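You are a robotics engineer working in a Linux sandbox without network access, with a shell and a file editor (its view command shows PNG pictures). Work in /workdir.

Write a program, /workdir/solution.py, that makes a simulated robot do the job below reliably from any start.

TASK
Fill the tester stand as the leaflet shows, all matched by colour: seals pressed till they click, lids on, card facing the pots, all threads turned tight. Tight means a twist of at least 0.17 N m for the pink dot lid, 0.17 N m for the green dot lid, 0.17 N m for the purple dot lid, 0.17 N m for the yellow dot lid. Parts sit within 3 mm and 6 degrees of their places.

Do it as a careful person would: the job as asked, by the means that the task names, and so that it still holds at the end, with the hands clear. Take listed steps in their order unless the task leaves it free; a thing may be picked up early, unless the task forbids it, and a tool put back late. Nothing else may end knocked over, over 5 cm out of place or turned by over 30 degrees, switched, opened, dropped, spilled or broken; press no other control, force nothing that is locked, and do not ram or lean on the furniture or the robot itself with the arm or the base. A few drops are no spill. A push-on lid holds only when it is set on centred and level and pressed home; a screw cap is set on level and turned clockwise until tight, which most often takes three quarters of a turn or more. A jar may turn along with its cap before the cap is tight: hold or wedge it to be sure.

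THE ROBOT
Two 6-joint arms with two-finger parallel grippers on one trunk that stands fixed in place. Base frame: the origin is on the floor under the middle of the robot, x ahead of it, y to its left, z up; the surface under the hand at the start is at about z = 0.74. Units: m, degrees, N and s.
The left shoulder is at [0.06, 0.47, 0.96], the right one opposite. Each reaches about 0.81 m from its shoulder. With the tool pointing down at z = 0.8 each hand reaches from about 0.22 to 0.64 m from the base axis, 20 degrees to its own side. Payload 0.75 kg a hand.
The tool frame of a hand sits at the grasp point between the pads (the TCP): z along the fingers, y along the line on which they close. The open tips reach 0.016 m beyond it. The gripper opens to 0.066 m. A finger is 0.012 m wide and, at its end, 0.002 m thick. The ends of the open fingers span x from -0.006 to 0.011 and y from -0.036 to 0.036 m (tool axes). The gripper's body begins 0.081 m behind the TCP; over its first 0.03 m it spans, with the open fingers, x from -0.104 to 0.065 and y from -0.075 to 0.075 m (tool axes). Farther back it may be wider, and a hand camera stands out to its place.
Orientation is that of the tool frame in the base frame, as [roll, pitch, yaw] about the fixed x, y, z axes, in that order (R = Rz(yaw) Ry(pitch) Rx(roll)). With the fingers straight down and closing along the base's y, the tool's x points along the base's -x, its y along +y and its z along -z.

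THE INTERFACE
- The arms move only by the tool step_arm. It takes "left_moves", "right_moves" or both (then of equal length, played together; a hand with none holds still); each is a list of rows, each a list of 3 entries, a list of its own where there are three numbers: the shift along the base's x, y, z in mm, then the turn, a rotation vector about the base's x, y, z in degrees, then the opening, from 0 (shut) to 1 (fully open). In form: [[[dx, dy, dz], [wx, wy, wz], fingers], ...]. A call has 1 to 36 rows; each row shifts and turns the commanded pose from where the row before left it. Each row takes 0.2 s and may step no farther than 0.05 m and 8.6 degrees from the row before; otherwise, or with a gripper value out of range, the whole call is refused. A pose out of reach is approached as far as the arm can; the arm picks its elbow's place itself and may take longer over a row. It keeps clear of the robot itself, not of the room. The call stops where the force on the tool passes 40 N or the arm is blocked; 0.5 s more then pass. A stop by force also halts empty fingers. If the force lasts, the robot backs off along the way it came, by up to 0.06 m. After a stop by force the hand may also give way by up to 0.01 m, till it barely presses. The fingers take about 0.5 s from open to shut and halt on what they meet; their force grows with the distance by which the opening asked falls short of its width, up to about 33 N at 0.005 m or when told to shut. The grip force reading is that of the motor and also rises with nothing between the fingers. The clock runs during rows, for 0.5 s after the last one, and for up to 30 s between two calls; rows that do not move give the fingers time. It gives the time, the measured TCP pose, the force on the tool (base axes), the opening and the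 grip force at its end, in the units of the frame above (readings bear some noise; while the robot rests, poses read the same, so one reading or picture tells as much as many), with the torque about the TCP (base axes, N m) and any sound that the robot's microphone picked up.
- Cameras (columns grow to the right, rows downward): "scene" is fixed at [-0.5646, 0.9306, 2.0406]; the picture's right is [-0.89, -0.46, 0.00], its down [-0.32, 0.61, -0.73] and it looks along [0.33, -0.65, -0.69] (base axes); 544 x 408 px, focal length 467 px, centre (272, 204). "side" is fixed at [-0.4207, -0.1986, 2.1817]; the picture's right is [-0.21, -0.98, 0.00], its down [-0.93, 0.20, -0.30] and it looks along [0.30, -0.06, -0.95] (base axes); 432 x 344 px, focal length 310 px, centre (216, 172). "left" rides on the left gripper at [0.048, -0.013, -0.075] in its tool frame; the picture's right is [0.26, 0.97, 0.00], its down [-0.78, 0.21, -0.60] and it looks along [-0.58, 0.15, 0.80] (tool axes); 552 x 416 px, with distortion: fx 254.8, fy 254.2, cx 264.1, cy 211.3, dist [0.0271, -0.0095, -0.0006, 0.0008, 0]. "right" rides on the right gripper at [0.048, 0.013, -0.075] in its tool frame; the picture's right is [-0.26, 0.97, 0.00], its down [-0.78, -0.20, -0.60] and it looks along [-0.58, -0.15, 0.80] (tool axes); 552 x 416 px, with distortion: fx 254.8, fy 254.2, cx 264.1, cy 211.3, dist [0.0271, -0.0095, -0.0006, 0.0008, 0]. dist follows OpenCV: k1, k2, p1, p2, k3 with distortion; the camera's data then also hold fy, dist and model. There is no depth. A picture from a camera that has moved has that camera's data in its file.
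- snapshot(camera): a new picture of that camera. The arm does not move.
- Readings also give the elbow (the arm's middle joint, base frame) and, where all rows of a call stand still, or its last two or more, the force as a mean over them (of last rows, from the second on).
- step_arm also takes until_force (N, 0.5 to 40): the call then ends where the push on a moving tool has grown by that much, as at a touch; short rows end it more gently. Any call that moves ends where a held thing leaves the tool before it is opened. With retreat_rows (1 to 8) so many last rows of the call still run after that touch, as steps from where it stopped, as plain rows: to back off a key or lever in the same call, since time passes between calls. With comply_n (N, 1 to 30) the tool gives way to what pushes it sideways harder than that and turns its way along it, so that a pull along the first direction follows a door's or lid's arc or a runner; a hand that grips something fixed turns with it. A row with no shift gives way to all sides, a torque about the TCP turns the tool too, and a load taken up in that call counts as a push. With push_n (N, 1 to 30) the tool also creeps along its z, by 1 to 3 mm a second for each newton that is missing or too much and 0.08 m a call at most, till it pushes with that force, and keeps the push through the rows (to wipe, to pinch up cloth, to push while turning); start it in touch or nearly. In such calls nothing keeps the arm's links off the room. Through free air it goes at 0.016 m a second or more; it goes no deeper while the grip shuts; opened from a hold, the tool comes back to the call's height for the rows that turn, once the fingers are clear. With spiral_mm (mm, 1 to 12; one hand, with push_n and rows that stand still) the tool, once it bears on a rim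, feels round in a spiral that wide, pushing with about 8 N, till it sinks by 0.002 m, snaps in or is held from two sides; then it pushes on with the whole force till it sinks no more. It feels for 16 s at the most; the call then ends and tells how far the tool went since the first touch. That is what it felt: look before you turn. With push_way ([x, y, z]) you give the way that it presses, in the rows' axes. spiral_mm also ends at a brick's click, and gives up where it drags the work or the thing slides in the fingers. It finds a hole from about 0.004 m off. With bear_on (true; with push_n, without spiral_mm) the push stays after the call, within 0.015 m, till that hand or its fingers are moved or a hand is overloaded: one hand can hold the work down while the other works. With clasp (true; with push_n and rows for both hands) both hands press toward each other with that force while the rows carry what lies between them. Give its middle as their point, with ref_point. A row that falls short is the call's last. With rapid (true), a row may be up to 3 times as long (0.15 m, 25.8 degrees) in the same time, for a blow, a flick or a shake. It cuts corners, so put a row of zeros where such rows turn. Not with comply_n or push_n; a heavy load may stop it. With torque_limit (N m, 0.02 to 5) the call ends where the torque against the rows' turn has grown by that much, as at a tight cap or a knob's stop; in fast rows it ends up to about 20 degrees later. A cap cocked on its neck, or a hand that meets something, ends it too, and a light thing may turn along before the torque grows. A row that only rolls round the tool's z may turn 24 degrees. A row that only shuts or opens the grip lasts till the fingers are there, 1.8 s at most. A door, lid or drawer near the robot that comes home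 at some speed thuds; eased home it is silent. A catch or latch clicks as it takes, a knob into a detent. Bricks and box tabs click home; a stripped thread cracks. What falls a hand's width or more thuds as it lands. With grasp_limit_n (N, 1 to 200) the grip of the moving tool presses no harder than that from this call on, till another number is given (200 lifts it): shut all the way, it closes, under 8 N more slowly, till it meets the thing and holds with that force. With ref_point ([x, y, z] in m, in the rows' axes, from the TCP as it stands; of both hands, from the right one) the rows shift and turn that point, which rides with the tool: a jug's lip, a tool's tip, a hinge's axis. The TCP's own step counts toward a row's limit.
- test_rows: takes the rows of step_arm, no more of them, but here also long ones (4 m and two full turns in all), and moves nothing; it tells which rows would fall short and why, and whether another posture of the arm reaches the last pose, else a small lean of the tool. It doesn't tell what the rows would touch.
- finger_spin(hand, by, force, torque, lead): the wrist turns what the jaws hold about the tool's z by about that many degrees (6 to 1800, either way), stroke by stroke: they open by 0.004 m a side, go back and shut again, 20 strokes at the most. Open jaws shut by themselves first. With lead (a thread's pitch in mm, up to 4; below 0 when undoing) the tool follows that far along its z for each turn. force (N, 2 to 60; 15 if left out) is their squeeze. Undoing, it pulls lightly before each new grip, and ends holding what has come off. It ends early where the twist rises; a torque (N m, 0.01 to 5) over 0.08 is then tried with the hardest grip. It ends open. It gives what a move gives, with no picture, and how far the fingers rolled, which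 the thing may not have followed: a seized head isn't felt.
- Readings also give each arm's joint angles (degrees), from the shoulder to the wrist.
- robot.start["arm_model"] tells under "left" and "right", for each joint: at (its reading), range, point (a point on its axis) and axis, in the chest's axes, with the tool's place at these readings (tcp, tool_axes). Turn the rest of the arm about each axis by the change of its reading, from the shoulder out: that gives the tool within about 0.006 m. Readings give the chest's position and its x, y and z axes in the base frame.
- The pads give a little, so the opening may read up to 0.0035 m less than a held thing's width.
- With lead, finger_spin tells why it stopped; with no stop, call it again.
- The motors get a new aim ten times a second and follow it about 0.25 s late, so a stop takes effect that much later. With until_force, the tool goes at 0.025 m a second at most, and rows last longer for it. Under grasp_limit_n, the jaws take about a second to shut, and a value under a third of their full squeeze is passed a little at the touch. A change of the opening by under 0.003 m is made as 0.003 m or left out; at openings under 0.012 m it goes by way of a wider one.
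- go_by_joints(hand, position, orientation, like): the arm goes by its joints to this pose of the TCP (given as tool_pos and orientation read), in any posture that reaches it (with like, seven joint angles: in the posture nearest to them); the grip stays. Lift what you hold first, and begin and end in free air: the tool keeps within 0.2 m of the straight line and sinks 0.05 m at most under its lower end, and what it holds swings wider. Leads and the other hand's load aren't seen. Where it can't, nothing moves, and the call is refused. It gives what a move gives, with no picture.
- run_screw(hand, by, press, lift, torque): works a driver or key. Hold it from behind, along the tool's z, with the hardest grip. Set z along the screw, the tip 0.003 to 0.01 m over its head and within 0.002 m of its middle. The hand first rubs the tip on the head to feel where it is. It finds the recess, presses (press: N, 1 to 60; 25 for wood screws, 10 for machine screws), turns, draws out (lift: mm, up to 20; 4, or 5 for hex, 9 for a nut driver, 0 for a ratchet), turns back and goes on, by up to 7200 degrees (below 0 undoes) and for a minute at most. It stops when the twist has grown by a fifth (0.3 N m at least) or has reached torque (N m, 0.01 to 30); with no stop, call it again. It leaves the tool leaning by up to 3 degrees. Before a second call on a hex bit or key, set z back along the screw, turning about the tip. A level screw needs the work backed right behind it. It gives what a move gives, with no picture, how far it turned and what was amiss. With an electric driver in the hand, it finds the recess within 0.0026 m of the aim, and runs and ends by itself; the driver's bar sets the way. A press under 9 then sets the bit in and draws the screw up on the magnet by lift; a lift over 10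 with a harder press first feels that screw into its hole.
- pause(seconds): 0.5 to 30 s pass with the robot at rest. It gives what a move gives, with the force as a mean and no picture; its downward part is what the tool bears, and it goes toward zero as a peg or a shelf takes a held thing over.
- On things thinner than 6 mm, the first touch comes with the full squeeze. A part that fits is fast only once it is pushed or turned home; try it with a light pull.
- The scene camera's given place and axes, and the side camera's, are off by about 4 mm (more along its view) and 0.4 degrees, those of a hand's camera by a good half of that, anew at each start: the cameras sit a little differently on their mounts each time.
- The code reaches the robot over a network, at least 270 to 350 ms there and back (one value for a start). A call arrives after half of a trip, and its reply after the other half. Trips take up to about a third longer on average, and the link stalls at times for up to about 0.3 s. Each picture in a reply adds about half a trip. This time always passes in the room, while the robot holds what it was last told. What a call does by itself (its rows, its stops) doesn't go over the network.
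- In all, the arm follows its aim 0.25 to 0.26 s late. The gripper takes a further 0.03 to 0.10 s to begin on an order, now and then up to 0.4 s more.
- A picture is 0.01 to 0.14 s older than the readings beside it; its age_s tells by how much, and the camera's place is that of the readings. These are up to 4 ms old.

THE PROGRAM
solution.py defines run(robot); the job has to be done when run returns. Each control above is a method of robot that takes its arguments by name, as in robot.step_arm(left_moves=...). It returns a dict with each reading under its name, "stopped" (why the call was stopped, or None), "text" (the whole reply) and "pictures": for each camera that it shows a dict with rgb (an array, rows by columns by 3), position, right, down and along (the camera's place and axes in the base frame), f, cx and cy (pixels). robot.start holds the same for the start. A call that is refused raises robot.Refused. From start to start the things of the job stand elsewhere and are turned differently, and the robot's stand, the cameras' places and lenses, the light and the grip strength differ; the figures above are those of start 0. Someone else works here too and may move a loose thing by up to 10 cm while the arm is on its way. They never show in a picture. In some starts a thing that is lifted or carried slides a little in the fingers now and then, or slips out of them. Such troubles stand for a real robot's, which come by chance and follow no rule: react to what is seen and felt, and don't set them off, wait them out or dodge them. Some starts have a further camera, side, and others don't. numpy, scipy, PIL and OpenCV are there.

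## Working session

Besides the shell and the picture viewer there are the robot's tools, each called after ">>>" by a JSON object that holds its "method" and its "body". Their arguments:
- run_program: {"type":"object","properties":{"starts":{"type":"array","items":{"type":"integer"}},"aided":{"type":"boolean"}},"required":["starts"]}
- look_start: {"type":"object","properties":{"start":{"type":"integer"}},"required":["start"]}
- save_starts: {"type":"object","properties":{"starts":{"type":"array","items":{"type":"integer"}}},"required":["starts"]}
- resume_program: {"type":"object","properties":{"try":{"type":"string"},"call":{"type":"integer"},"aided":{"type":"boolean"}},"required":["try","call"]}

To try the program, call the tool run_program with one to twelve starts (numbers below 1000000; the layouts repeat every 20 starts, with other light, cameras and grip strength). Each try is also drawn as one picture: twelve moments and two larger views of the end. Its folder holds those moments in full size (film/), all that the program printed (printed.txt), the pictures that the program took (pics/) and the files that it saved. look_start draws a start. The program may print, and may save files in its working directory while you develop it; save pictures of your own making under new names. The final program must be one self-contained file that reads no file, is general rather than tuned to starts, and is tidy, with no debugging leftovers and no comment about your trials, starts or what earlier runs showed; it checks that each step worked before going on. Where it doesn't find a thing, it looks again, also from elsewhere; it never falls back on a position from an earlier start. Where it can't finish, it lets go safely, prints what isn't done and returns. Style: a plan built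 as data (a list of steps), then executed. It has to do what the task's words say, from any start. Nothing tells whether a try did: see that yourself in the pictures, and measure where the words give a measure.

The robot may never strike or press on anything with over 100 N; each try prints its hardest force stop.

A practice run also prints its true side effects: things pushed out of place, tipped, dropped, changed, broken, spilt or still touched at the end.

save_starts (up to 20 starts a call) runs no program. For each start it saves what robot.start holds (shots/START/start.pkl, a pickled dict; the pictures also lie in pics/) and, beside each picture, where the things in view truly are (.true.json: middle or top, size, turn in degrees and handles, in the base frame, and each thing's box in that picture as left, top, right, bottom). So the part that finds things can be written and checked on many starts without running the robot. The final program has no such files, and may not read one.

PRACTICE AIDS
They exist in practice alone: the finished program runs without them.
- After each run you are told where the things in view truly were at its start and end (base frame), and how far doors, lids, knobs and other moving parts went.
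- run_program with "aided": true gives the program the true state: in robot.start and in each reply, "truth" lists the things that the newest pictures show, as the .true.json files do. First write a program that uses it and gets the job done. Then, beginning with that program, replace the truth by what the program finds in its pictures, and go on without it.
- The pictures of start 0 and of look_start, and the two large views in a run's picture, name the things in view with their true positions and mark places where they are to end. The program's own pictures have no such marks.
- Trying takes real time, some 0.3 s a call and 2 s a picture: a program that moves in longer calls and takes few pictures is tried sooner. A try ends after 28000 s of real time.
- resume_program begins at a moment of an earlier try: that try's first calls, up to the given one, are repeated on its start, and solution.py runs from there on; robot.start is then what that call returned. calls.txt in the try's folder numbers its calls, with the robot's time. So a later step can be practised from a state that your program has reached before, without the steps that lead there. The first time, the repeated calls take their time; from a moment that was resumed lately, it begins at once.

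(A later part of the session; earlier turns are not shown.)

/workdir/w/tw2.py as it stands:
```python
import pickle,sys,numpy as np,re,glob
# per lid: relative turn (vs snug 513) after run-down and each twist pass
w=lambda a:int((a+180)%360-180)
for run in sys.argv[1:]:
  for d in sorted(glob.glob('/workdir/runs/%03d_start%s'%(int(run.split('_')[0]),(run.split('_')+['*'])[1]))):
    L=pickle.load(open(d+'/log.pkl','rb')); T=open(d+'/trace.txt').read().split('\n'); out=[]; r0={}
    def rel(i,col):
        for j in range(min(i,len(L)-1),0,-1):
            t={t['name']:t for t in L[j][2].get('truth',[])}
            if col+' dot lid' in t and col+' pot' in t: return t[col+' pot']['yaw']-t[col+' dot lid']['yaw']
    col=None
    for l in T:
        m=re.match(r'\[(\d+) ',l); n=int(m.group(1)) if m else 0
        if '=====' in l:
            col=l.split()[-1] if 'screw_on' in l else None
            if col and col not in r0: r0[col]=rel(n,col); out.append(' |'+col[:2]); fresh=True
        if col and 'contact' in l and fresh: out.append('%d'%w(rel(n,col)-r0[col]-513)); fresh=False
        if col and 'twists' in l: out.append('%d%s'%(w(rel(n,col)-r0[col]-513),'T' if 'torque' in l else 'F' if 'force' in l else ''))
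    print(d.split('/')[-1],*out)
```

>>> {"method": "run_program", "body": {"starts": [124,125,127,129,130,131,132,133,135,137,138,139], "aided": true}}

```text
start 124: the program ran to its end; ended at 1376 s after 827 calls; force stops 6, the hardest at 46 N; side effects: none; picture: runs/039_start124/film.png
truly, at the start (base frame, m): tester stand middle [0.47, -0.002, 0.754], turned -64.0 degrees; pink pot middle [0.402, 0.304, 0.765], turned 64.0 degrees; green pot middle [0.304, 0.317, 0.765], turned -90.0 degrees; purple pot middle [0.388, 0.233, 0.765], turned -90.0 degrees; yellow pot middle [0.296, 0.225, 0.765], turned -122.0 degrees; header card middle [0.461, 0.275, 0.794], turned -90.0 degrees; pink seal middle [0.486, -0.238, 0.752], turned 90.0 degrees; pink dot lid middle [0.348, -0.322, 0.756], turned 90.0 degrees; green seal middle [0.279, -0.238, 0.752], turned 90.0 degrees; green dot lid middle [0.486, -0.322, 0.756], turned 90.0 degrees; purple seal middle [0.417, -0.238, 0.752], turned 90.0 degrees; purple dot lid middle [0.279, -0.322, 0.756], turned 90.0 degrees; yellow seal middle [0.348, -0.238, 0.752], turned 90.0 degrees; yellow dot lid middle [0.417, -0.322, 0.756], turned 90.0 degrees; lid tray middle [0.382, -0.28, 0.745], turned -90.0 degrees; pot tray middle [0.372, 0.275, 0.75], turned -90.0 degrees
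truly, at the end (base frame, m): tester stand middle [0.296, -0.009, 0.754], turned -91.0 degrees; pink pot middle [0.292, 0.101, 0.773], turned 143.0 degrees; green pot middle [0.29, 0.027, 0.773], turned 30.0 degrees; purple pot middle [0.287, -0.045, 0.773], turned -45.0 degrees; yellow pot middle [0.285, -0.119, 0.773], turned -40.0 degrees; header card middle [0.342, -0.009, 0.802], turned -91.0 degrees; pink dot lid middle [0.292, 0.101, 0.796], turned 19.0 degrees; green seal middle [0.29, 0.027, 0.796], turned 135.0 degrees; green dot lid middle [0.29, 0.027, 0.796], turned -8.0 degrees; purple seal middle [0.287, -0.045, 0.796], turned 107.0 degrees; purple dot lid middle [0.287, -0.045, 0.796], turned -107.0 degrees; yellow seal middle [0.285, -0.119, 0.796], turned 93.0 degrees; yellow dot lid middle [0.285, -0.119, 0.796], turned -80.0 degrees; lid tray middle [0.382, -0.28, 0.745], turned -90.0 degrees; pot tray middle [0.364, 0.276, 0.75], turned -90.0 degrees
827 pip[1,1,0] t0 grp[1,1,0] t0 pup[-1,-1,0] t0 yep[-1,-2,0] t0 pis[1,1,36] t0 grs[1,1,36] t0 pus[-1,-1,36] t0 yes[-1,-2,36] t0 pil[1,1,32] t0 grl[1,1,32] t0 pul[-1,-1,32] t0 yel[-1,-2,32] t0 cac[-1,-1,0] t0

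start 125: the program ran to its end; ended at 374 s after 247 calls; force stops 0; side effects: mint pot on the floor; picture: runs/039_start125/film.png
truly, at the start (base frame, m): tester stand middle [0.504, 0.085, 0.754], turned -159.0 degrees; pink pot middle [0.486, 0.349, 0.765], turned -90.0 degrees; green pot middle [0.402, 0.348, 0.765], turned -90.0 degrees; purple pot middle [0.486, 0.265, 0.765], turned -90.0 degrees; yellow pot middle [0.402, 0.264, 0.765], turned -90.0 degrees; header card middle [0.559, 0.307, 0.794], turned -90.0 degrees; pink seal middle [0.582, -0.178, 0.752], turned 91.0 degrees; pink dot lid middle [0.446, -0.264, 0.756], turned 91.0 degrees; green seal middle [0.375, -0.181, 0.752], turned 91.0 degrees; green dot lid middle [0.584, -0.262, 0.756], turned 91.0 degrees; purple seal middle [0.513, -0.179, 0.752], turned 91.0 degrees; purple dot lid middle [0.377, -0.265, 0.756], turned 91.0 degrees; yellow seal middle [0.444, -0.18, 0.752], turned 91.0 degrees; yellow dot lid middle [0.515, -0.263, 0.756], turned 91.0 degrees; pot tray middle [0.47, 0.307, 0.75], turned -90.0 degrees; lid tray middle [0.479, -0.221, 0.745], turned -89.0 degrees
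truly, at the end (base frame, m): tester stand middle [0.352, 0.032, 0.754], turned -89.0 degrees; pink pot middle [0.344, 0.142, 0.773], turned -69.0 degrees; green pot middle [0.338, 1.859, 0.024], turned -93.0 degrees; purple pot middle [0.486, 0.265, 0.765], turned -90.0 degrees; yellow pot middle [0.402, 0.264, 0.765], turned -90.0 degrees; header card middle [0.559, 0.307, 0.794], turned -90.0 degrees; pink seal middle [0.582, -0.18, 0.752], turned 91.0 degrees; pink dot lid middle [0.447, -0.267, 0.756], turned 91.0 degrees; green seal middle [0.376, -0.185, 0.752], turned 91.0 degrees; green dot lid middle [0.585, -0.263, 0.756], turned 91.0 degrees; purple seal middle [0.514, -0.181, 0.752], turned 91.0 degrees; purple dot lid middle [0.378, -0.269, 0.756], turned 91.0 degrees; yellow seal middle [0.445, -0.183, 0.752], turned 91.0 degrees; yellow dot lid middle [0.516, -0.265, 0.756], turned 91.0 degrees; pot tray middle [0.47, 0.307, 0.75], turned -90.0 degrees; microwave door middle [0.056, -0.686, 1.04], turned to 0.0 degrees (shut 0.0, open 100.0)
truly, parts that move: microwave door turns from 0 (shut) to 100 (open) degrees: 0 at the start, 0 to 0 on the way, 0 at the end
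NOT DONE ('set_on', 'pot', 'green')
247 pip[1,1,0] t0 cac[-271,165,-8] t3

start 127: the program ran to its end; ended at 316 s after 171 calls; force stops 0; side effects: none; picture: runs/039_start127/film.png
truly, at the start (base frame, m): tester stand middle [0.515, -0.027, 0.754], turned 179.0 degrees; pink pot middle [0.487, 0.261, 0.765], turned -90.0 degrees; green pot middle [0.403, 0.261, 0.765], turned -90.0 degrees; purple pot middle [0.488, 0.177, 0.765], turned -90.0 degrees; yellow pot middle [0.404, 0.177, 0.765], turned -90.0 degrees; header card middle [0.561, 0.22, 0.794], turned -90.0 degrees; pink seal middle [0.586, -0.265, 0.752], turned 91.0 degrees; pink dot lid middle [0.45, -0.352, 0.756], turned 91.0 degrees; green seal middle [0.379, -0.27, 0.752], turned 91.0 degrees; green dot lid middle [0.588, -0.349, 0.756], turned 91.0 degrees; purple seal middle [0.517, -0.267, 0.752], turned 91.0 degrees; purple dot lid middle [0.381, -0.354, 0.756], turned 91.0 degrees; yellow seal middle [0.448, -0.268, 0.752], turned 91.0 degrees; yellow dot lid middle [0.521, -0.334, 0.756], turned -96.0 degrees; lid tray middle [0.484, -0.31, 0.745], turned -89.0 degrees; pot tray middle [0.471, 0.219, 0.75], turned -90.0 degrees
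truly, at the end (base frame, m): tester stand middle [0.348, -0.045, 0.754], turned -89.0 degrees; pink pot middle [0.337, 0.065, 0.773], turned -58.0 degrees; green pot middle [0.374, 0.157, 0.768], turned 27.0 degrees; purple pot middle [0.487, 0.178, 0.765], turned -90.0 degrees; yellow pot middle [0.436, 0.214, 0.765], turned -87.0 degrees; header card middle [0.56, 0.22, 0.794], turned -90.0 degrees; pink seal middle [0.586, -0.265, 0.752], turned 91.0 degrees; pink dot lid middle [0.45, -0.352, 0.756], turned 91.0 degrees; green seal middle [0.379, -0.27, 0.752], turned 91.0 degrees; green dot lid middle [0.588, -0.349, 0.756], turned 91.0 degrees; purple seal middle [0.517, -0.267, 0.752], turned 91.0 degrees; purple dot lid middle [0.381, -0.354, 0.756], turned 91.0 degrees; yellow seal middle [0.448, -0.268, 0.752], turned 91.0 degrees; yellow dot lid middle [0.521, -0.334, 0.756], turned -96.0 degrees; lid tray middle [0.484, -0.31, 0.745], turned -89.0 degrees; pot tray middle [0.471, 0.22, 0.75], turned -90.0 degrees
NOT DONE ('set_on', 'pot', 'green')
171 pip[1,-2,0] t0 cac[-261,170,-8] t4

start 129: the program ran to its end; ended at 1294 s after 782 calls; force stops 1, the hardest at 40 N; side effects: none; picture: runs/039_start129/film.png
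truly, at the start (base frame, m): tester stand middle [0.54, -0.004, 0.754], turned -89.0 degrees; pink pot middle [0.501, 0.324, 0.765], turned 75.0 degrees; green pot middle [0.404, 0.317, 0.765], turned -90.0 degrees; purple pot middle [0.499, 0.243, 0.765], turned -40.0 degrees; yellow pot middle [0.404, 0.233, 0.765], turned -90.0 degrees; header card middle [0.561, 0.275, 0.794], turned -90.0 degrees; pink seal middle [0.583, -0.24, 0.752], turned 90.0 degrees; pink dot lid middle [0.445, -0.325, 0.756], turned 90.0 degrees; green seal middle [0.376, -0.241, 0.752], turned 90.0 degrees; green dot lid middle [0.583, -0.324, 0.756], turned 90.0 degrees; purple seal middle [0.514, -0.241, 0.752], turned 90.0 degrees; purple dot lid middle [0.376, -0.325, 0.756], turned 90.0 degrees; yellow seal middle [0.443, -0.221, 0.752], turned -149.0 degrees; yellow dot lid middle [0.514, -0.325, 0.756], turned 90.0 degrees; lid tray middle [0.479, -0.283, 0.745], turned -90.0 degrees; pot tray middle [0.472, 0.275, 0.75], turned -90.0 degrees
truly, at the end (base frame, m): tester stand middle [0.344, -0.001, 0.754], turned -91.0 degrees; pink pot middle [0.339, 0.11, 0.773], turned 134.0 degrees; green pot middle [0.338, 0.036, 0.773], turned -27.0 degrees; purple pot middle [0.335, -0.037, 0.773], turned 6.0 degrees; yellow pot middle [0.333, -0.112, 0.773], turned -129.0 degrees; header card middle [0.561, 0.275, 0.794], turned -90.0 degrees; pink seal middle [0.339, 0.11, 0.796], turned 176.0 degrees; pink dot lid middle [0.339, 0.11, 0.796], turned -5.0 degrees; green seal middle [0.338, 0.036, 0.796], turned 86.0 degrees; green dot lid middle [0.338, 0.036, 0.796], turned -70.0 degrees; purple seal middle [0.335, -0.037, 0.796], turned 96.0 degrees; purple dot lid middle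 [0.335, -0.037, 0.796], turned -80.0 degrees; yellow seal middle [0.333, -0.112, 0.796], turned 134.0 degrees; yellow dot lid middle [0.376, -0.173, 0.765], turned 67.0 degrees; lid tray middle [0.479, -0.283, 0.745], turned -90.0 degrees; pot tray middle [0.472, 0.275, 0.75], turned -90.0 degrees
truly, parts that move: microwave door turns from 0 (shut) to 100 (open) degrees: 0 at the start, 0 to 0 on the way, 0 at the end
NOT DONE ('set_on', 'lid', 'yellow')
782 pip[0,0,0] t0 grp[0,1,0] t0 pup[-1,-1,0] t0 yep[0,-2,0] t0 pis[0,0,36] t0 grs[0,1,36] t0 pus[-1,-1,36] t0 yes[0,-2,36] t0 pil[0,0,32] t0 grl[0,1,32] t0 pul[-1,-1,32] t0 cac[-280,165,-8] t3

start 130: the program ran to its end; ended at 1281 s after 789 calls; force stops 1, the hardest at 40 N; side effects: none; picture: runs/039_start130/film.png
truly, at the start (base frame, m): tester stand middle [0.427, 0.032, 0.754], turned -169.0 degrees; pink pot middle [0.384, 0.362, 0.765], turned -88.0 degrees; green pot middle [0.3, 0.359, 0.765], turned -88.0 degrees; purple pot middle [0.394, 0.289, 0.765], turned 165.0 degrees; yellow pot middle [0.303, 0.275, 0.765], turned -88.0 degrees; header card middle [0.459, 0.322, 0.794], turned -88.0 degrees; pink seal middle [0.485, -0.188, 0.752], turned 90.0 degrees; pink dot lid middle [0.347, -0.272, 0.756], turned 90.0 degrees; green seal middle [0.278, -0.188, 0.752], turned 90.0 degrees; green dot lid middle [0.485, -0.272, 0.756], turned 90.0 degrees; purple seal middle [0.416, -0.188, 0.752], turned 90.0 degrees; purple dot lid middle [0.278, -0.272, 0.756], turned 90.0 degrees; yellow seal middle [0.347, -0.188, 0.752], turned 90.0 degrees; yellow dot lid middle [0.416, -0.272, 0.756], turned 90.0 degrees; lid tray middle [0.382, -0.23, 0.745], turned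 -90.0 degrees; pot tray middle [0.369, 0.319, 0.75], turned -88.0 degrees
truly, at the end (base frame, m): tester stand middle [0.286, 0.02, 0.754], turned -90.0 degrees; pink pot middle [0.278, 0.131, 0.773], turned 29.0 degrees; green pot middle [0.279, 0.057, 0.773], turned 41.0 degrees; purple pot middle [0.279, -0.017, 0.773], turned -83.0 degrees; yellow pot middle [0.279, -0.09, 0.773], turned 26.0 degrees; header card middle [0.333, 0.022, 0.802], turned -90.0 degrees; pink seal middle [0.278, 0.131, 0.796], turned -152.0 degrees; pink dot lid middle [0.278, 0.131, 0.796], turned 58.0 degrees; green seal middle [0.279, 0.057, 0.796], turned 84.0 degrees; green dot lid middle [0.279, 0.057, 0.796], turned -67.0 degrees; purple seal middle [0.279, -0.017, 0.796], turned 133.0 degrees; purple dot lid middle [0.279, -0.017, 0.796], turned -45.0 degrees; yellow seal middle [0.279, -0.09, 0.796], turned 132.0 degrees; yellow dot lid middle [0.279, -0.09, 0.796], turned -39.0 degrees; pot tray middle [0.37, 0.319, 0.75], turned -88.0 degrees; lid tray middle [0.383, -0.235, 0.745], turned -89.0 degrees
truly, parts that move: microwave door turns from 0 (shut) to 100 (open) degrees: 0 at the start, 0 to 0 on the way, 0 at the end
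789 pip[0,-1,0] t0 grp[0,0,0] t0 pup[0,0,0] t0 yep[-1,0,0] t0 pis[0,-1,36] t0 grs[0,0,36] t0 pus[0,0,36] t0 yes[-1,0,36] t0 pil[0,-1,32] t0 grl[0,0,32] t0 pul[0,0,32] t0 yel[-1,0,32] t0 cac[-2,0,0] t0

start 131: the program ran to its end; ended at 1375 s after 849 calls; force stops 1, the hardest at 40 N; side effects: none; picture: runs/039_start131/film.png
truly, at the start (base frame, m): tester stand middle [0.422, -0.087, 0.754], turned -172.0 degrees; pink pot middle [0.39, 0.246, 0.765], turned -96.0 degrees; green pot middle [0.307, 0.255, 0.765], turned -96.0 degrees; purple pot middle [0.381, 0.163, 0.765], turned -96.0 degrees; yellow pot middle [0.298, 0.172, 0.765], turned -96.0 degrees; header card middle [0.459, 0.197, 0.794], turned -96.0 degrees; pink seal middle [0.483, -0.3, 0.752], turned 92.0 degrees; pink dot lid middle [0.347, -0.388, 0.756], turned 92.0 degrees; green seal middle [0.276, -0.306, 0.752], turned 92.0 degrees; green dot lid middle [0.485, -0.384, 0.756], turned 92.0 degrees; purple seal middle [0.414, -0.302, 0.752], turned 92.0 degrees; purple dot lid middle [0.278, -0.39, 0.756], turned 92.0 degrees; yellow seal middle [0.345, -0.304, 0.752], turned 92.0 degrees; yellow dot lid middle [0.416, -0.386, 0.756], turned 92.0 degrees; lid tray middle [0.381, -0.345, 0.745], turned -88.0 degrees; pot tray middle [0.37, 0.206, 0.75], turned -96.0 degrees
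truly, at the end (base frame, m): tester stand middle [0.286, -0.049, 0.754], turned -92.0 degrees; pink pot middle [0.281, 0.062, 0.773], turned 31.0 degrees; green pot middle [0.278, -0.011, 0.773], turned 8.0 degrees; purple pot middle [0.276, -0.085, 0.773], turned -16.0 degrees; yellow pot middle [0.275, -0.159, 0.773], turned -118.0 degrees; header card middle [0.333, -0.049, 0.802], turned -92.0 degrees; pink seal middle [0.281, 0.062, 0.796], turned 174.0 degrees; pink dot lid middle [0.281, 0.062, 0.796], turned -7.0 degrees; green seal middle [0.278, -0.011, 0.796], turned 99.0 degrees; green dot lid middle [0.278, -0.011, 0.796], turned -52.0 degrees; purple seal middle [0.276, -0.085, 0.796], turned 110.0 degrees; purple dot lid middle [0.276, -0.085, 0.796], turned -58.0 degrees; yellow seal middle [0.275, -0.159, 0.796], turned 119.0 degrees; yellow dot lid middle [0.275, -0.159, 0.796], turned -72.0 degrees; lid tray middle [0.38, -0.345, 0.745], turned -88.0 degrees; pot tray middle [0.369, 0.207, 0.75], turned -96.0 degrees
849 pip[0,-1,0] t0 grp[-1,-2,0] t0 pup[-1,-1,0] t0 yep[-1,0,0] t0 pis[0,-1,36] t0 grs[-1,-2,36] t0 pus[-1,-1,36] t0 yes[-1,0,36] t0 pil[0,-1,32] t0 grl[-1,-2,32] t0 pul[-1,-1,32] t0 yel[-1,0,32] t0 cac[-2,0,0] t0

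start 132: the program ran to its end; ended at 1325 s after 804 calls; force stops 1, the hardest at 40 N; side effects: none; picture: runs/039_start132/film.png
truly, at the start (base frame, m): tester stand middle [0.557, -0.021, 0.754], turned -90.0 degrees; pink pot middle [0.536, 0.307, 0.765], turned -91.0 degrees; green pot middle [0.452, 0.308, 0.765], turned -91.0 degrees; purple pot middle [0.553, 0.225, 0.765], turned 133.0 degrees; yellow pot middle [0.45, 0.224, 0.765], turned -91.0 degrees; header card middle [0.608, 0.263, 0.794], turned -91.0 degrees; pink seal middle [0.638, -0.265, 0.752], turned 86.0 degrees; pink dot lid middle [0.494, -0.338, 0.756], turned 86.0 degrees; green seal middle [0.431, -0.249, 0.752], turned 86.0 degrees; green dot lid middle [0.631, -0.349, 0.756], turned 86.0 degrees; purple seal middle [0.569, -0.26, 0.752], turned 86.0 degrees; purple dot lid middle [0.425, -0.333, 0.756], turned 86.0 degrees; yellow seal middle [0.5, -0.255, 0.752], turned 86.0 degrees; yellow dot lid middle [0.563, -0.344, 0.756], turned 86.0 degrees; lid tray middle [0.531, -0.299, 0.745], turned -94.0 degrees; pot tray middle [0.519, 0.265, 0.75], turned -91.0 degrees
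truly, at the end (base frame, m): tester stand middle [0.383, 0.006, 0.754], turned -91.0 degrees; pink pot middle [0.379, 0.117, 0.773], turned 4.0 degrees; green pot middle [0.377, 0.043, 0.773], turned -1.0 degrees; purple pot middle [0.374, -0.032, 0.773], turned -17.0 degrees; yellow pot middle [0.373, -0.104, 0.773], turned -61.0 degrees; header card middle [0.429, 0.006, 0.802], turned -91.0 degrees; pink seal middle [0.379, 0.117, 0.796], turned -138.0 degrees; pink dot lid middle [0.379, 0.117, 0.796], turned 75.0 degrees; green dot lid middle [0.377, 0.043, 0.796], turned -22.0 degrees; purple seal middle [0.374, -0.032, 0.796], turned -106.0 degrees; purple dot lid middle [0.374, -0.032, 0.796], turned 75.0 degrees; yellow dot lid middle [0.373, -0.104, 0.796], turned -139.0 degrees; lid tray middle [0.531, -0.299, 0.745], turned -94.0 degrees; microwave door middle [0.106, -0.736, 1.04], turned to 0.0 degrees (shut 0.0, open 100.0); pot tray middle [0.517, 0.265, 0.75], turned -91.0 degrees
truly, parts that move: microwave door turns from 0 (shut) to 100 (open) degrees: 0 at the start, 0 to 0 on the way, 0 at the end
804 pip[0,1,0] t0 grp[0,1,0] t0 pup[1,-1,0] t0 yep[-1,-1,0] t0 pis[0,1,36] t0 grs[0,1,36] t0 pus[1,-1,36] t0 yes[-1,-1,36] t0 pil[0,1,32] t0 grl[0,1,32] t0 pul[1,-1,32] t0 yel[-1,-1,32] t0 cac[-1,-1,0] t0

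start 133: the program ran to its end; ended at 511 s after 320 calls; force stops 0; side effects: none; picture: runs/039_start133/film.png
truly, at the start (base frame, m): tester stand middle [0.495, 0.037, 0.754], turned 157.0 degrees; pink pot middle [0.482, 0.347, 0.765], turned -90.0 degrees; green pot middle [0.398, 0.347, 0.765], turned -90.0 degrees; purple pot middle [0.482, 0.263, 0.765], turned -90.0 degrees; yellow pot middle [0.398, 0.263, 0.765], turned -90.0 degrees; header card middle [0.555, 0.306, 0.794], turned -90.0 degrees; pink seal middle [0.587, -0.181, 0.752], turned 88.0 degrees; pink dot lid middle [0.447, -0.261, 0.756], turned 88.0 degrees; green seal middle [0.381, -0.174, 0.752], turned 88.0 degrees; green dot lid middle [0.585, -0.265, 0.756], turned 88.0 degrees; purple seal middle [0.52, -0.194, 0.752], turned -55.0 degrees; purple dot lid middle [0.378, -0.258, 0.756], turned 88.0 degrees; yellow seal middle [0.449, -0.177, 0.752], turned 88.0 degrees; yellow dot lid middle [0.516, -0.263, 0.756], turned 88.0 degrees; lid tray middle [0.483, -0.22, 0.745], turned -92.0 degrees; pot tray middle [0.466, 0.305, 0.75], turned -90.0 degrees
truly, at the end (base frame, m): tester stand middle [0.331, 0.019, 0.754], turned -90.0 degrees; pink pot middle [0.322, 0.131, 0.773], turned -68.0 degrees; green pot middle [0.323, 0.056, 0.773], turned -71.0 degrees; purple pot middle [0.324, -0.018, 0.773], turned -63.0 degrees; yellow pot middle [0.324, -0.093, 0.773], turned -92.0 degrees; header card middle [0.555, 0.306, 0.794], turned -90.0 degrees; pink seal middle [0.322, 0.131, 0.796], turned 124.0 degrees; pink dot lid middle [0.448, -0.265, 0.756], turned 89.0 degrees; green seal middle [0.323, 0.056, 0.798], turned 55.0 degrees; green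 dot lid middle [0.586, -0.267, 0.756], turned 89.0 degrees; purple seal middle [0.521, -0.197, 0.752], turned -54.0 degrees; purple dot lid middle [0.379, -0.264, 0.756], turned 89.0 degrees; yellow seal middle [0.449, -0.181, 0.752], turned 89.0 degrees; yellow dot lid middle [0.517, -0.266, 0.756], turned 89.0 degrees; pot tray middle [0.466, 0.305, 0.75], turned -90.0 degrees; microwave door middle [0.056, -0.686, 1.04], turned to 0.0 degrees (shut 0.0, open 100.0)
truly, parts that move: microwave door turns from 0 (shut) to 100 (open) degrees: 0 at the start, 0 to 0 on the way, 0 at the end
NOT DONE ('set_on', 'seal', 'green')
320 pip[-1,-2,0] t0 grp[0,-1,0] t0 pup[0,0,0] t0 yep[1,0,0] t0 pis[-1,-2,36] t0 cac[-287,177,-8] t3

start 135: the program ran to its end; ended at 1337 s after 820 calls; force stops 1, the hardest at 40 N; side effects: none; picture: runs/039_start135/film.png
truly, at the start (base frame, m): tester stand middle [0.508, 0.06, 0.754], turned -175.0 degrees; pink pot middle [0.488, 0.362, 0.765], turned -94.0 degrees; green pot middle [0.404, 0.368, 0.765], turned -94.0 degrees; purple pot middle [0.482, 0.278, 0.765], turned -94.0 degrees; yellow pot middle [0.398, 0.284, 0.765], turned -94.0 degrees; header card middle [0.558, 0.315, 0.794], turned -94.0 degrees; pink seal middle [0.585, -0.188, 0.752], turned 90.0 degrees; pink dot lid middle [0.448, -0.272, 0.756], turned 90.0 degrees; green seal middle [0.378, -0.188, 0.752], turned 90.0 degrees; green dot lid middle [0.585, -0.272, 0.756], turned 90.0 degrees; purple seal middle [0.521, -0.175, 0.752], turned -175.0 degrees; purple dot lid middle [0.379, -0.272, 0.756], turned 90.0 degrees; yellow seal middle [0.447, -0.188, 0.752], turned 90.0 degrees; yellow dot lid middle [0.517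, -0.272, 0.756], turned 90.0 degrees; lid tray middle [0.482, -0.23, 0.745], turned -90.0 degrees; pot tray middle [0.469, 0.321, 0.75], turned -94.0 degrees
truly, at the end (base frame, m): tester stand middle [0.352, 0.021, 0.754], turned -89.0 degrees; pink pot middle [0.342, 0.132, 0.773], turned -37.0 degrees; green pot middle [0.344, 0.058, 0.773], turned -9.0 degrees; purple pot middle [0.345, -0.015, 0.773], turned -28.0 degrees; yellow pot middle [0.346, -0.089, 0.773], turned -85.0 degrees; header card middle [0.399, 0.024, 0.802], turned -89.0 degrees; pink dot lid middle [0.342, 0.132, 0.796], turned 16.0 degrees; green seal middle [0.344, 0.058, 0.796], turned 147.0 degrees; green dot lid middle [0.344, 0.058, 0.796], turned -26.0 degrees; purple seal middle [0.345, -0.015, 0.796], turned -159.0 degrees; purple dot lid middle [0.345, -0.015, 0.796], turned -75.0 degrees; yellow seal middle [0.346, -0.089, 0.796], turned 99.0 degrees; yellow dot lid middle [0.346, -0.089, 0.796], turned -87.0 degrees; pot tray middle [0.468, 0.322, 0.75], turned -94.0 degrees; microwave door middle [0.056, -0.686, 1.04], turned to 0.0 degrees (shut 0.0, open 100.0); lid tray middle [0.482, -0.232, 0.745], turned -90.0 degrees
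truly, parts that move: microwave door turns from 0 (shut) to 100 (open) degrees: 0 at the start, 0 to 0 on the way, 0 at the end
820 pip[0,-1,0] t0 grp[0,0,0] t0 pup[-1,0,0] t0 yep[-1,-1,0] t0 pis[0,-1,36] t0 grs[0,0,36] t0 pus[-1,0,36] t0 yes[-1,-1,36] t0 pil[0,-1,32] t0 grl[0,0,32] t0 pul[-1,0,32] t0 yel[-1,-1,32] t0 cac[-2,0,0] t0

start 137: the program ran to its end; ended at 355 s after 247 calls; force stops 0; side effects: mint pot on the floor; picture: runs/039_start137/film.png
truly, at the start (base frame, m): tester stand middle [0.602, 0.046, 0.754], turned -89.0 degrees; pink pot middle [0.537, 0.352, 0.765], turned -91.0 degrees; green pot middle [0.453, 0.354, 0.765], turned -91.0 degrees; purple pot middle [0.557, 0.264, 0.765], turned -136.0 degrees; yellow pot middle [0.452, 0.27, 0.765], turned -91.0 degrees; header card middle [0.61, 0.309, 0.794], turned -91.0 degrees; pink seal middle [0.637, -0.182, 0.752], turned 87.0 degrees; pink dot lid middle [0.495, -0.26, 0.756], turned 87.0 degrees; green seal middle [0.43, -0.173, 0.752], turned 87.0 degrees; green dot lid middle [0.633, -0.266, 0.756], turned 87.0 degrees; purple seal middle [0.568, -0.179, 0.752], turned 87.0 degrees; purple dot lid middle [0.426, -0.257, 0.756], turned 87.0 degrees; yellow seal middle [0.499, -0.176, 0.752], turned 87.0 degrees; yellow dot lid middle [0.564, -0.263, 0.756], turned 87.0 degrees; lid tray middle [0.531, -0.22, 0.745], turned -93.0 degrees; pot tray middle [0.521, 0.31, 0.75], turned -91.0 degrees
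truly, at the end (base frame, m): tester stand middle [0.39, 0.051, 0.754], turned -90.0 degrees; pink pot middle [0.382, 0.163, 0.773], turned -81.0 degrees; green pot middle [0.262, 0.464, 0.024], turned -109.0 degrees; purple pot middle [0.557, 0.264, 0.765], turned -136.0 degrees; yellow pot middle [0.452, 0.27, 0.765], turned -91.0 degrees; header card middle [0.61, 0.309, 0.794], turned -91.0 degrees; pink seal middle [0.637, -0.182, 0.752], turned 87.0 degrees; pink dot lid middle [0.495, -0.26, 0.756], turned 87.0 degrees; green seal middle [0.43, -0.173, 0.752], turned 87.0 degrees; green dot lid middle [0.633, -0.266, 0.756], turned 87.0 degrees; purple seal middle [0.568, -0.179, 0.752], turned 87.0 degrees; purple dot lid middle [0.426, -0.257, 0.756], turned 87.0 degrees; yellow seal middle [0.499, -0.176, 0.752], turned 87.0 degrees; yellow dot lid middle [0.564, -0.263, 0.756], turned 87.0 degrees; microwave door middle [0.106, -0.686, 1.04], turned to 0.0 degrees (shut 0.0, open 100.0); pot tray middle [0.521, 0.31, 0.75], turned -91.0 degrees
truly, parts that move: microwave door turns from 0 (shut) to 100 (open) degrees: 0 at the start, 0 to 0 on the way, 0 at the end
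NOT DONE ('set_on', 'pot', 'green')
247 pip[-1,-1,0] t0 cac[-258,173,-8] t3

start 138: the program ran to its end; ended at 1544 s after 954 calls; force stops 5, the hardest at 42 N; side effects: none; picture: runs/039_start138/film.png
truly, at the start (base frame, m): tester stand middle [0.453, -0.071, 0.754], turned 176.0 degrees; pink pot middle [0.439, 0.256, 0.765], turned -94.0 degrees; green pot middle [0.355, 0.262, 0.765], turned -94.0 degrees; purple pot middle [0.433, 0.172, 0.765], turned -94.0 degrees; yellow pot middle [0.35, 0.178, 0.765], turned -94.0 degrees; header card middle [0.509, 0.209, 0.794], turned -94.0 degrees; pink seal middle [0.536, -0.288, 0.752], turned 90.0 degrees; pink dot lid middle [0.398, -0.372, 0.756], turned 90.0 degrees; green seal middle [0.329, -0.288, 0.752], turned 90.0 degrees; green dot lid middle [0.536, -0.372, 0.756], turned 90.0 degrees; purple seal middle [0.467, -0.288, 0.752], turned 90.0 degrees; purple dot lid middle [0.329, -0.372, 0.756], turned 90.0 degrees; yellow seal middle [0.398, -0.288, 0.752], turned 90.0 degrees; yellow dot lid middle [0.467, -0.372, 0.756], turned 90.0 degrees; pot tray middle [0.42, 0.215, 0.75], turned -94.0 degrees; lid tray middle [0.432, -0.33, 0.745], turned -90.0 degrees
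truly, at the end (base frame, m): tester stand middle [0.286, -0.024, 0.754], turned -88.0 degrees; pink pot middle [0.276, 0.087, 0.773], turned 28.0 degrees; green pot middle [0.277, 0.013, 0.773], turned 29.0 degrees; purple pot middle [0.279, -0.061, 0.773], turned 108.0 degrees; yellow pot middle [0.28, -0.134, 0.773], turned -28.0 degrees; header card middle [0.332, -0.021, 0.802], turned -89.0 degrees; pink seal middle [0.276, 0.087, 0.796], turned -160.0 degrees; pink dot lid middle [0.276, 0.087, 0.796], turned 19.0 degrees; green seal middle [0.277, 0.013, 0.796], turned 152.0 degrees; green dot lid middle [0.277, 0.013, 0.796], turned -13.0 degrees; purple seal middle [0.279, -0.061, 0.796], turned -119.0 degrees; purple dot lid middle [0.279, -0.061, 0.796], turned 64.0 degrees; yellow seal middle [0.28, -0.134, 0.796], turned 144.0 degrees; yellow dot lid middle [0.28, -0.134, 0.796], turned -28.0 degrees; lid tray middle [0.432, -0.33, 0.745], turned -90.0 degrees; pot tray middle [0.411, 0.223, 0.75], turned -95.0 degrees
954 pip[0,1,0] t0 grp[0,0,0] t0 pup[0,-1,0] t0 yep[-1,-2,0] t0 pis[0,1,36] t0 grs[0,0,36] t0 pus[0,-1,36] t0 yes[-1,-2,36] t0 pil[0,1,32] t0 grl[0,0,32] t0 pul[0,-1,32] t0 yel[-1,-2,32] t0 cac[-1,-1,0] t0

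start 139: the program ran to its end; ended at 1343 s after 795 calls; force stops 1, the hardest at 40 N; side effects: none; picture: runs/039_start139/film.png
truly, at the start (base frame, m): tester stand middle [0.515, 0.033, 0.754], turned -83.0 degrees; pink pot middle [0.437, 0.353, 0.765], turned -89.0 degrees; green pot middle [0.353, 0.352, 0.765], turned -89.0 degrees; purple pot middle [0.439, 0.269, 0.765], turned -89.0 degrees; yellow pot middle [0.355, 0.268, 0.765], turned -89.0 degrees; header card middle [0.511, 0.313, 0.794], turned -89.0 degrees; pink seal middle [0.536, -0.188, 0.752], turned 90.0 degrees; pink dot lid middle [0.398, -0.272, 0.756], turned 90.0 degrees; green seal middle [0.329, -0.188, 0.752], turned 90.0 degrees; green dot lid middle [0.536, -0.272, 0.756], turned 90.0 degrees; purple seal middle [0.472, -0.21, 0.752], turned -175.0 degrees; purple dot lid middle [0.329, -0.272, 0.756], turned 90.0 degrees; yellow seal middle [0.398, -0.188, 0.752], turned 90.0 degrees; yellow dot lid middle [0.467, -0.272, 0.756], turned 90.0 degrees; lid tray middle [0.432, -0.23, 0.745], turned -90.0 degrees; pot tray middle [0.422, 0.311, 0.75], turned -89.0 degrees
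truly, at the end (base frame, m): tester stand middle [0.296, 0.03, 0.754], turned -88.0 degrees; pink pot middle [0.285, 0.141, 0.773], turned -40.0 degrees; green pot middle [0.288, 0.067, 0.773], turned 118.0 degrees; purple pot middle [0.29, -0.006, 0.773], turned 31.0 degrees; yellow pot middle [0.292, -0.081, 0.773], turned -67.0 degrees; header card middle [0.511, 0.313, 0.794], turned -89.0 degrees; pink dot lid middle [0.285, 0.141, 0.796], turned 0.0 degrees; green seal middle [0.288, 0.067, 0.796], turned 113.0 degrees; green dot lid middle [0.288, 0.067, 0.796], turned -45.0 degrees; purple seal middle [0.29, -0.006, 0.796], turned -114.0 degrees; purple dot lid middle [0.29, -0.006, 0.796], turned -39.0 degrees; yellow seal middle [0.292, -0.081, 0.796], turned 53.0 degrees; yellow dot lid middle [0.355, -0.216, 0.756], turned -72.0 degrees; pot tray middle [0.422, 0.311, 0.75], turned -89.0 degrees; lid tray middle [0.432, -0.23, 0.745], turned -90.0 degrees; microwave door middle [0.006, -0.686, 1.04], turned to 0.0 degrees (shut 0.0, open 100.0)
truly, parts that move: microwave door turns from 0 (shut) to 100 (open) degrees: 0 at the start, 0 to 0 on the way, 0 at the end
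NOT DONE ('set_on', 'lid', 'yellow')
795 pip[0,0,0] t0 grp[0,1,0] t0 pup[-1,0,0] t0 yep[0,0,0] t0 pis[0,0,36] t0 grs[0,1,36] t0 pus[-1,0,36] t0 yes[0,0,36] t0 pil[0,0,32] t0 grl[0,1,32] t0 pul[-1,0,32] t0 cac[-275,178,-8] t3
```

```bash
cd /workdir/w; for s in 124 125 127 129 130 131 132 133 135 137 138 139; do echo "== $s"; grep "DROP\|TROUBLE\|Traceback" ../runs/039_start$s/trace.txt | grep -v "injected" | cut -c1-150 | head -12; done; python tw2.py 39
```

```text
== 124
[85 136s] DROP green pot 0 4 est c[303.9,319.1,786.2] t0 true c[305.0,317.0,765.0] t0
[177 277s] TROUBLE the pink seal is not where it was
[676 1120s] DROP yellow lid 1 14 est c[418.4,-317.3,842.2] t0 true c[411.0,-303.0,756.0] t0
== 125
[83 134s] DROP green pot 7 16 est c[402.1,349.8,844.5] t0 true c[182.0,1593.0,32.0] t111
[116 180s] TROUBLE the green pot is nowhere to be seen
[148 228s] TROUBLE the green pot is nowhere to be seen
[180 274s] TROUBLE the green pot is nowhere to be seen
[212 321s] TROUBLE the green pot is nowhere to be seen
[244 369s] TROUBLE the green pot is nowhere to be seen
== 127
[104 170s] DROP green pot 10 16 est c[403.5,262.9,846.4] t0 true c[374.0,152.0,769.0] t87
[119 201s] TROUBLE the fingers closed on the wrong width
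[129 225s] TROUBLE the green pot is not where it was
[139 246s] TROUBLE the green pot is not where it was
[156 282s] TROUBLE the fingers closed on the wrong width
[167 306s] TROUBLE the green pot is not where it was
== 129
[49 82s] TROUBLE the stand is not where it was
[121 200s] DROP green pot 0 4 est c[402.5,319.0,785.0] t0 true c[404.0,318.0,765.0] t0
[672 1122s] DROP yellow lid 15 16 est c[515.7,-321.1,841.5] t0 true c[376.0,-173.0,765.0] t137
[711 1181s] TROUBLE the yellow lid is nowhere to be seen
[726 1203s] TROUBLE the yellow lid is not where it was
[759 1253s] TROUBLE the yellow lid does not sit right
[768 1270s] TROUBLE the fingers closed on the wrong width
[778 1286s] TROUBLE the yellow lid is not where it was
== 130
[78 126s] DROP green pot 16 17 est c[300.3,359.0,846.0] t0 true c[280.0,79.0,781.0] t0
[618 1007s] DROP yellow lid 0 13 est c[418.0,-279.3,840.6] t0 true c[418.0,-276.0,756.0] t0
[766 1236s] TROUBLE the stand is not where it was
== 131
[109 172s] DROP green pot 2 15 est c[307.3,252.5,846.6] t0 true c[306.0,226.0,765.0] t0
[211 321s] TROUBLE the yellow pot does not go down
[696 1122s] DROP yellow lid 5 16 est c[415.8,-380.9,840.3] t0 true c[372.0,-313.0,756.0] t0
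== 132
[61 100s] TROUBLE the pink pot is not where it was
[100 162s] DROP green pot 0 2 est c[373.9,36.7,846.1] t0 true c[376.0,42.0,773.0] t0
[652 1071s] DROP yellow lid 0 1 est c[378.0,-101.0,838.4] t0 true c[521.0,-79.0,752.0] t0
== 133
[98 158s] DROP green pot 1 17 est c[396.2,347.6,845.3] t0 true c[396.0,339.0,765.0] t0
[254 400s] TROUBLE the green seal slipped out
[272 429s] TROUBLE the green seal is not where it was
[287 455s] TROUBLE the green seal is not where it was
[298 473s] TROUBLE the green seal is not where it was
[307 487s] TROUBLE the green seal is not where it was
[316 502s] TROUBLE the green seal is not where it was
== 135
[94 153s] DROP green pot 9 18 est c[404.8,366.4,846.5] t0 true c[372.0,204.0,761.0] t0
[673 1090s] DROP yellow lid 5 15 est c[518.8,-273.5,839.9] t0 true c[461.0,-210.0,756.0] t0
== 137
[82 126s] DROP green pot 7 16 est c[452.9,353.9,846.1] t1 true c[258.0,453.0,24.0] t90
[116 172s] TROUBLE the green pot is nowhere to be seen
[148 217s] TROUBLE the green pot is nowhere to be seen
[180 260s] TROUBLE the green pot is nowhere to be seen
[212 305s] TROUBLE the green pot is nowhere to be seen
[244 350s] TROUBLE the green pot is nowhere to be seen
== 138
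[87 135s] DROP green pot 0 15 est c[354.9,270.6,845.8] t0 true c[354.0,267.0,765.0] t0
[435 673s] TROUBLE the green lid is not where it was
[656 1038s] DROP yellow lid 0 1 est c[282.7,-139.1,839.4] t0 true c[297.0,-105.0,786.0] t84
[695 1104s] TROUBLE the yellow lid is not where it was
[725 1157s] TROUBLE the yellow lid is not where it was
[761 1222s] TROUBLE the yellow lid is not where it was
== 139
[82 133s] DROP green pot 5 17 est c[351.5,351.0,845.1] t0 true c[415.0,378.0,768.0] t92
[657 1116s] DROP yellow lid 10 15 est c[469.1,-272.8,840.0] t0 true c[355.0,-216.0,756.0] t180
[686 1168s] TROUBLE the yellow lid is not where it was
[699 1190s] TROUBLE the yellow lid is not where it was
[711 1211s] TROUBLE the yellow lid is not where it was
[746 1264s] TROUBLE the yellow lid is nowhere to be seen
[792 1337s] TROUBLE the yellow lid is nowhere to be seen
039_start124  |pi 4 27 27F 27  |gr 6 27F 26F 27F  |pu 5 19 26 27F 27F  |ye 7 20 26 27
039_start125
039_start127
039_start129  |pi 6 27 28 27  |gr 6 27 26 27  |pu 8 21 27 27F 27
039_start130  |pi 5 26 26F 27  |gr 4 27 27 27  |pu 5 27 27 27  |ye 4 26 26 27
039_start131  |pi 6 27 27F 26  |gr 7 22 27 28  |pu 6 23 27 28  |ye 5 19 27 27
039_start132  |pi 6 17F 28 27  |gr 5 24 27F 26 27  |pu 5 19 26 26  |ye 7 27 27 27
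039_start133
039_start135  |pi 7 21 27 27  |gr 4 20 20F 26 27  |pu 4 27 27 27  |ye 6 19 26 26
039_start137
039_start138  |pi 4 28 28F 27  |gr 5 27F 27F 27F  |pu 9 27 27 27  |ye 5 26 26F 27 26
039_start139  |pi 6 27 28F 27 28  |gr 4 25 27 27  |pu 5 27 27 27
```

```bash
cd /workdir/w && awk '/set_on seal green/{f=1} f' ../runs/039_start133/trace.txt | cut -c1-200 | head -80
```

```text
[225 354s] ===== 8 set_on seal green
[225 354s]   grasp green seal right hand tilt 6 tau 6 est c[370.0,-187.4,751.9] t0 true c[380.0,-180.0,752.0] t0
[225 354s] find stand right
[229 362s]   r see stand [0.91] d[-7.6,-1.3,-0.3] tilt1.5 err[-7.0,2.3,-0.3] yaw-0.4
[229 362s] approach right green seal
[232 367s]   r see green seal [1.0] d[10.0,7.0,-0.7] tilt0.0 err[-0.0,-0.5,-0.8]
[234 369s]   r see green seal [0.98] d[-0.9,0.9,-0.3] tilt0.0 err[-0.9,0.4,-1.1]
[234 369s]   q [ 40.  24. 106.   6.  44.  -5.] right lean[-4.3  0.6  0.1] roll1.4 rise-6.4
[237 373s]   settled off [0.6,0.4,0.9]
[240 377s]   r see green seal [0.78] d[0.7,0.5,-0.8] tilt0.4 err[-1.3,1.5,-2.2]
[240 377s]   held [4.5,-0.1,26.4] w 0.0128
[244 384s]   r see stand [0.98] d[-4.5,3.4,-1.6] tilt1.1 err[-4.9,3.7,-1.6] yaw-0.5
[244 384s]   r see green seal [0.67] d[0.3,-0.1,-0.7] tilt1.1 err[-5.4,2.8,0.2]
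[244 384s]   held [4.2,-0.1,27.1] w 0.0128
[247 388s]   r see stand [0.95] d[-0.6,-0.0,-0.2] tilt0.3 err[-7.2,2.9,-0.2] yaw-0.7
[247 388s]   r see green seal [0.0, 0.02, 0.04, 0.0, 0.04, 0.0, 0.0, 0.0] NO
[247 388s]   held [4.2,-0.1,27.1] w 0.0128
[248 390s]   >> stopped in row 1 (right hand): the held thing left the tool; the commanded pose is now the measured one
[251 397s]   feel_in 3.5
[254 400s]   r see stand [0.91] d[-0.1,-0.2,-0.2] tilt0.2 err[-6.9,2.4,-0.2] yaw-0.7
[254 400s] TROUBLE the green seal slipped out
[256 404s]   z 0.8238
[258 407s] ===== 8 set_on seal green
[258 407s] find green seal
[261 413s]   l see green seal [1.0] NO
[261 413s]   l see green seal [0.0, 0.78, 0.7, 0.92, 0.74, 0.82, 0.52, 0.68] d[0.2,12.3,68.2] tilt13.6 err[-2.6,17.3,22.2]
[261 413s]   astray green seal True est c[319.2,74.8,819.9] t13 true c[323.0,56.0,798.0] t0
[263 415s]   l see green seal [1.0] NO
[263 415s]   l see green seal [0.93, 0.96] d[0.9,-3.6,-4.9] tilt11.7 err[-1.7,13.7,17.2]
[263 415s]   astray green seal True est c[319.6,72.1,814.9] t0 true c[323.0,56.0,798.0] t0
[263 415s]   grasp green seal left hand tilt 0 tau 0 est c[319.6,72.1,814.9] t0 true c[323.0,56.0,798.0] t0
[263 415s] find stand left
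[265 419s]   l see stand [0.93] d[13.6,2.3,-2.3] tilt0.6 err[6.8,4.4,-2.3] yaw0.6
[265 419s] approach left green seal
[268 424s]   l see green seal [1.0] NO
[268 424s]   l see green seal [0.47, 0.42, 0.42, 0.51, 0.38, 0.47, 0.42, 0.36] NO
[268 424s]   astray green seal False est c[319.6,72.1,814.9] t0 true c[323.0,56.0,798.0] t0
[268 424s]   l see green seal [1.0] NO
[268 424s] find green seal
[270 427s]   l see green seal [1.0] NO
[270 427s]   l see green seal [0.0, 0.27, 0.0, 0.51, 0.0, 0.0, 0.0, 0.0] NO
[270 427s]   astray green seal False est c[319.6,72.1,814.9] t0 true c[323.0,56.0,798.0] t0
[270 427s]   l see green seal [1.0] NO
[272 429s]   l see green seal [1.0] NO
[272 429s]   l see green seal [0.96] d[4.0,-3.9,6.4] tilt0.6 err[0.6,12.2,23.3]
[272 429s]   astray green seal True est c[323.7,68.1,821.3] t0 true c[323.0,56.0,798.0] t0
[272 429s] TROUBLE the green seal is not where it was
[274 433s]   z 1.0004
[274 433s] ===== 8 set_on seal green
[274 433s] find green seal
[276 434s]   l see green seal [1.0] NO
[276 434s]   l see green seal [0.67, 0.27, 0.0, 0.49, 0.0, 0.0, 0.0, 0.0] d[2.0,2.2,-1.6] tilt4.8 err[2.7,14.3,21.7]
[276 434s]   astray green seal True est c[325.7,71.5,819.7] t0 true c[323.0,56.0,798.0] t0
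[278 436s]   l see green seal [1.0] NO
[278 436s]   l see green seal [0.47, 0.58, 0.44, 0.77, 0.4, 0.6, 0.58, 0.72] d[272.3,-351.2,-58.5] tilt18.7 err[275.0,-335.7,-36.8]
[278 436s]   astray green seal True est c[596.1,-281.5,760.8] t18 true c[323.0,56.0,798.0] t0
[278 436s]   grasp green seal right hand tilt 23 tau 6 est c[596.1,-281.5,760.8] t18 true c[323.0,56.0,798.0] t0
[278 436s] find stand right
[281 444s]   r see stand [0.85] d[-12.9,-7.1,-1.2] tilt1.3 err[-3.4,-3.4,-1.2] yaw-0.6
[281 444s] approach right green seal
[284 450s]   r see green seal [1.0] NO
[284 450s]   r see green seal [0.49, 0.53, 0.53, 0.56, 0.51, 0.41, 0.53, 0.51] NO
[284 450s]   astray green seal False est c[596.1,-281.5,760.8] t18 true c[323.0,56.0,798.0] t0
[284 450s]   r see green seal [1.0] NO
[284 450s] find green seal
[287 455s]   r see green seal [1.0] NO
[287 455s]   r see green seal [0.53, 0.56, 0.6, 0.67, 0.67, 0.6, 0.69, 0.44] d[-6.0,7.6,-1.8] tilt28.6 err[269.0,-328.1,-38.7]
[287 455s]   astray green seal True est c[589.8,-268.9,758.4] t28 true c[323.0,56.0,798.0] t0
[287 455s] TROUBLE the green seal is not where it was
[289 459s]   z 1.0050
[289 459s] ===== 8 set_on seal green
[289 459s] find green seal
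[291 460s]   r see green seal [1.0] NO
[291 460s]   r see green seal [0.69, 0.52, 0.58, 0.62, 0.56, 0.64, 0.69, 0.69] d[-1.1,-2.9,-0.8] tilt32.7 err[267.9,-331.0,-39.5]
[291 460s]   astray green seal True est c[588.3,-271.5,757.2] t32 true c[323.0,56.0,798.0] t0
[293 463s]   r see green seal [1.0] NO
[293 463s]   r see green seal [0.6, 0.83, 0.53, 0.51, 0.53, 0.62, 0.6, 0.47] d[-10.3,-0.3,15.5] tilt26.9 err[257.6,-331.3,-24.0]
[293 463s]   astray green seal True est c[582.9,-278.1,773.2] t26 true c[323.0,56.0,798.0] t0
[293 463s]   grasp green seal right hand tilt 21 tau 6 est c[582.9,-278.1,773.2] t26 true c[323.0,56.0,798.0] t0
[293 463s] approach right green seal
```

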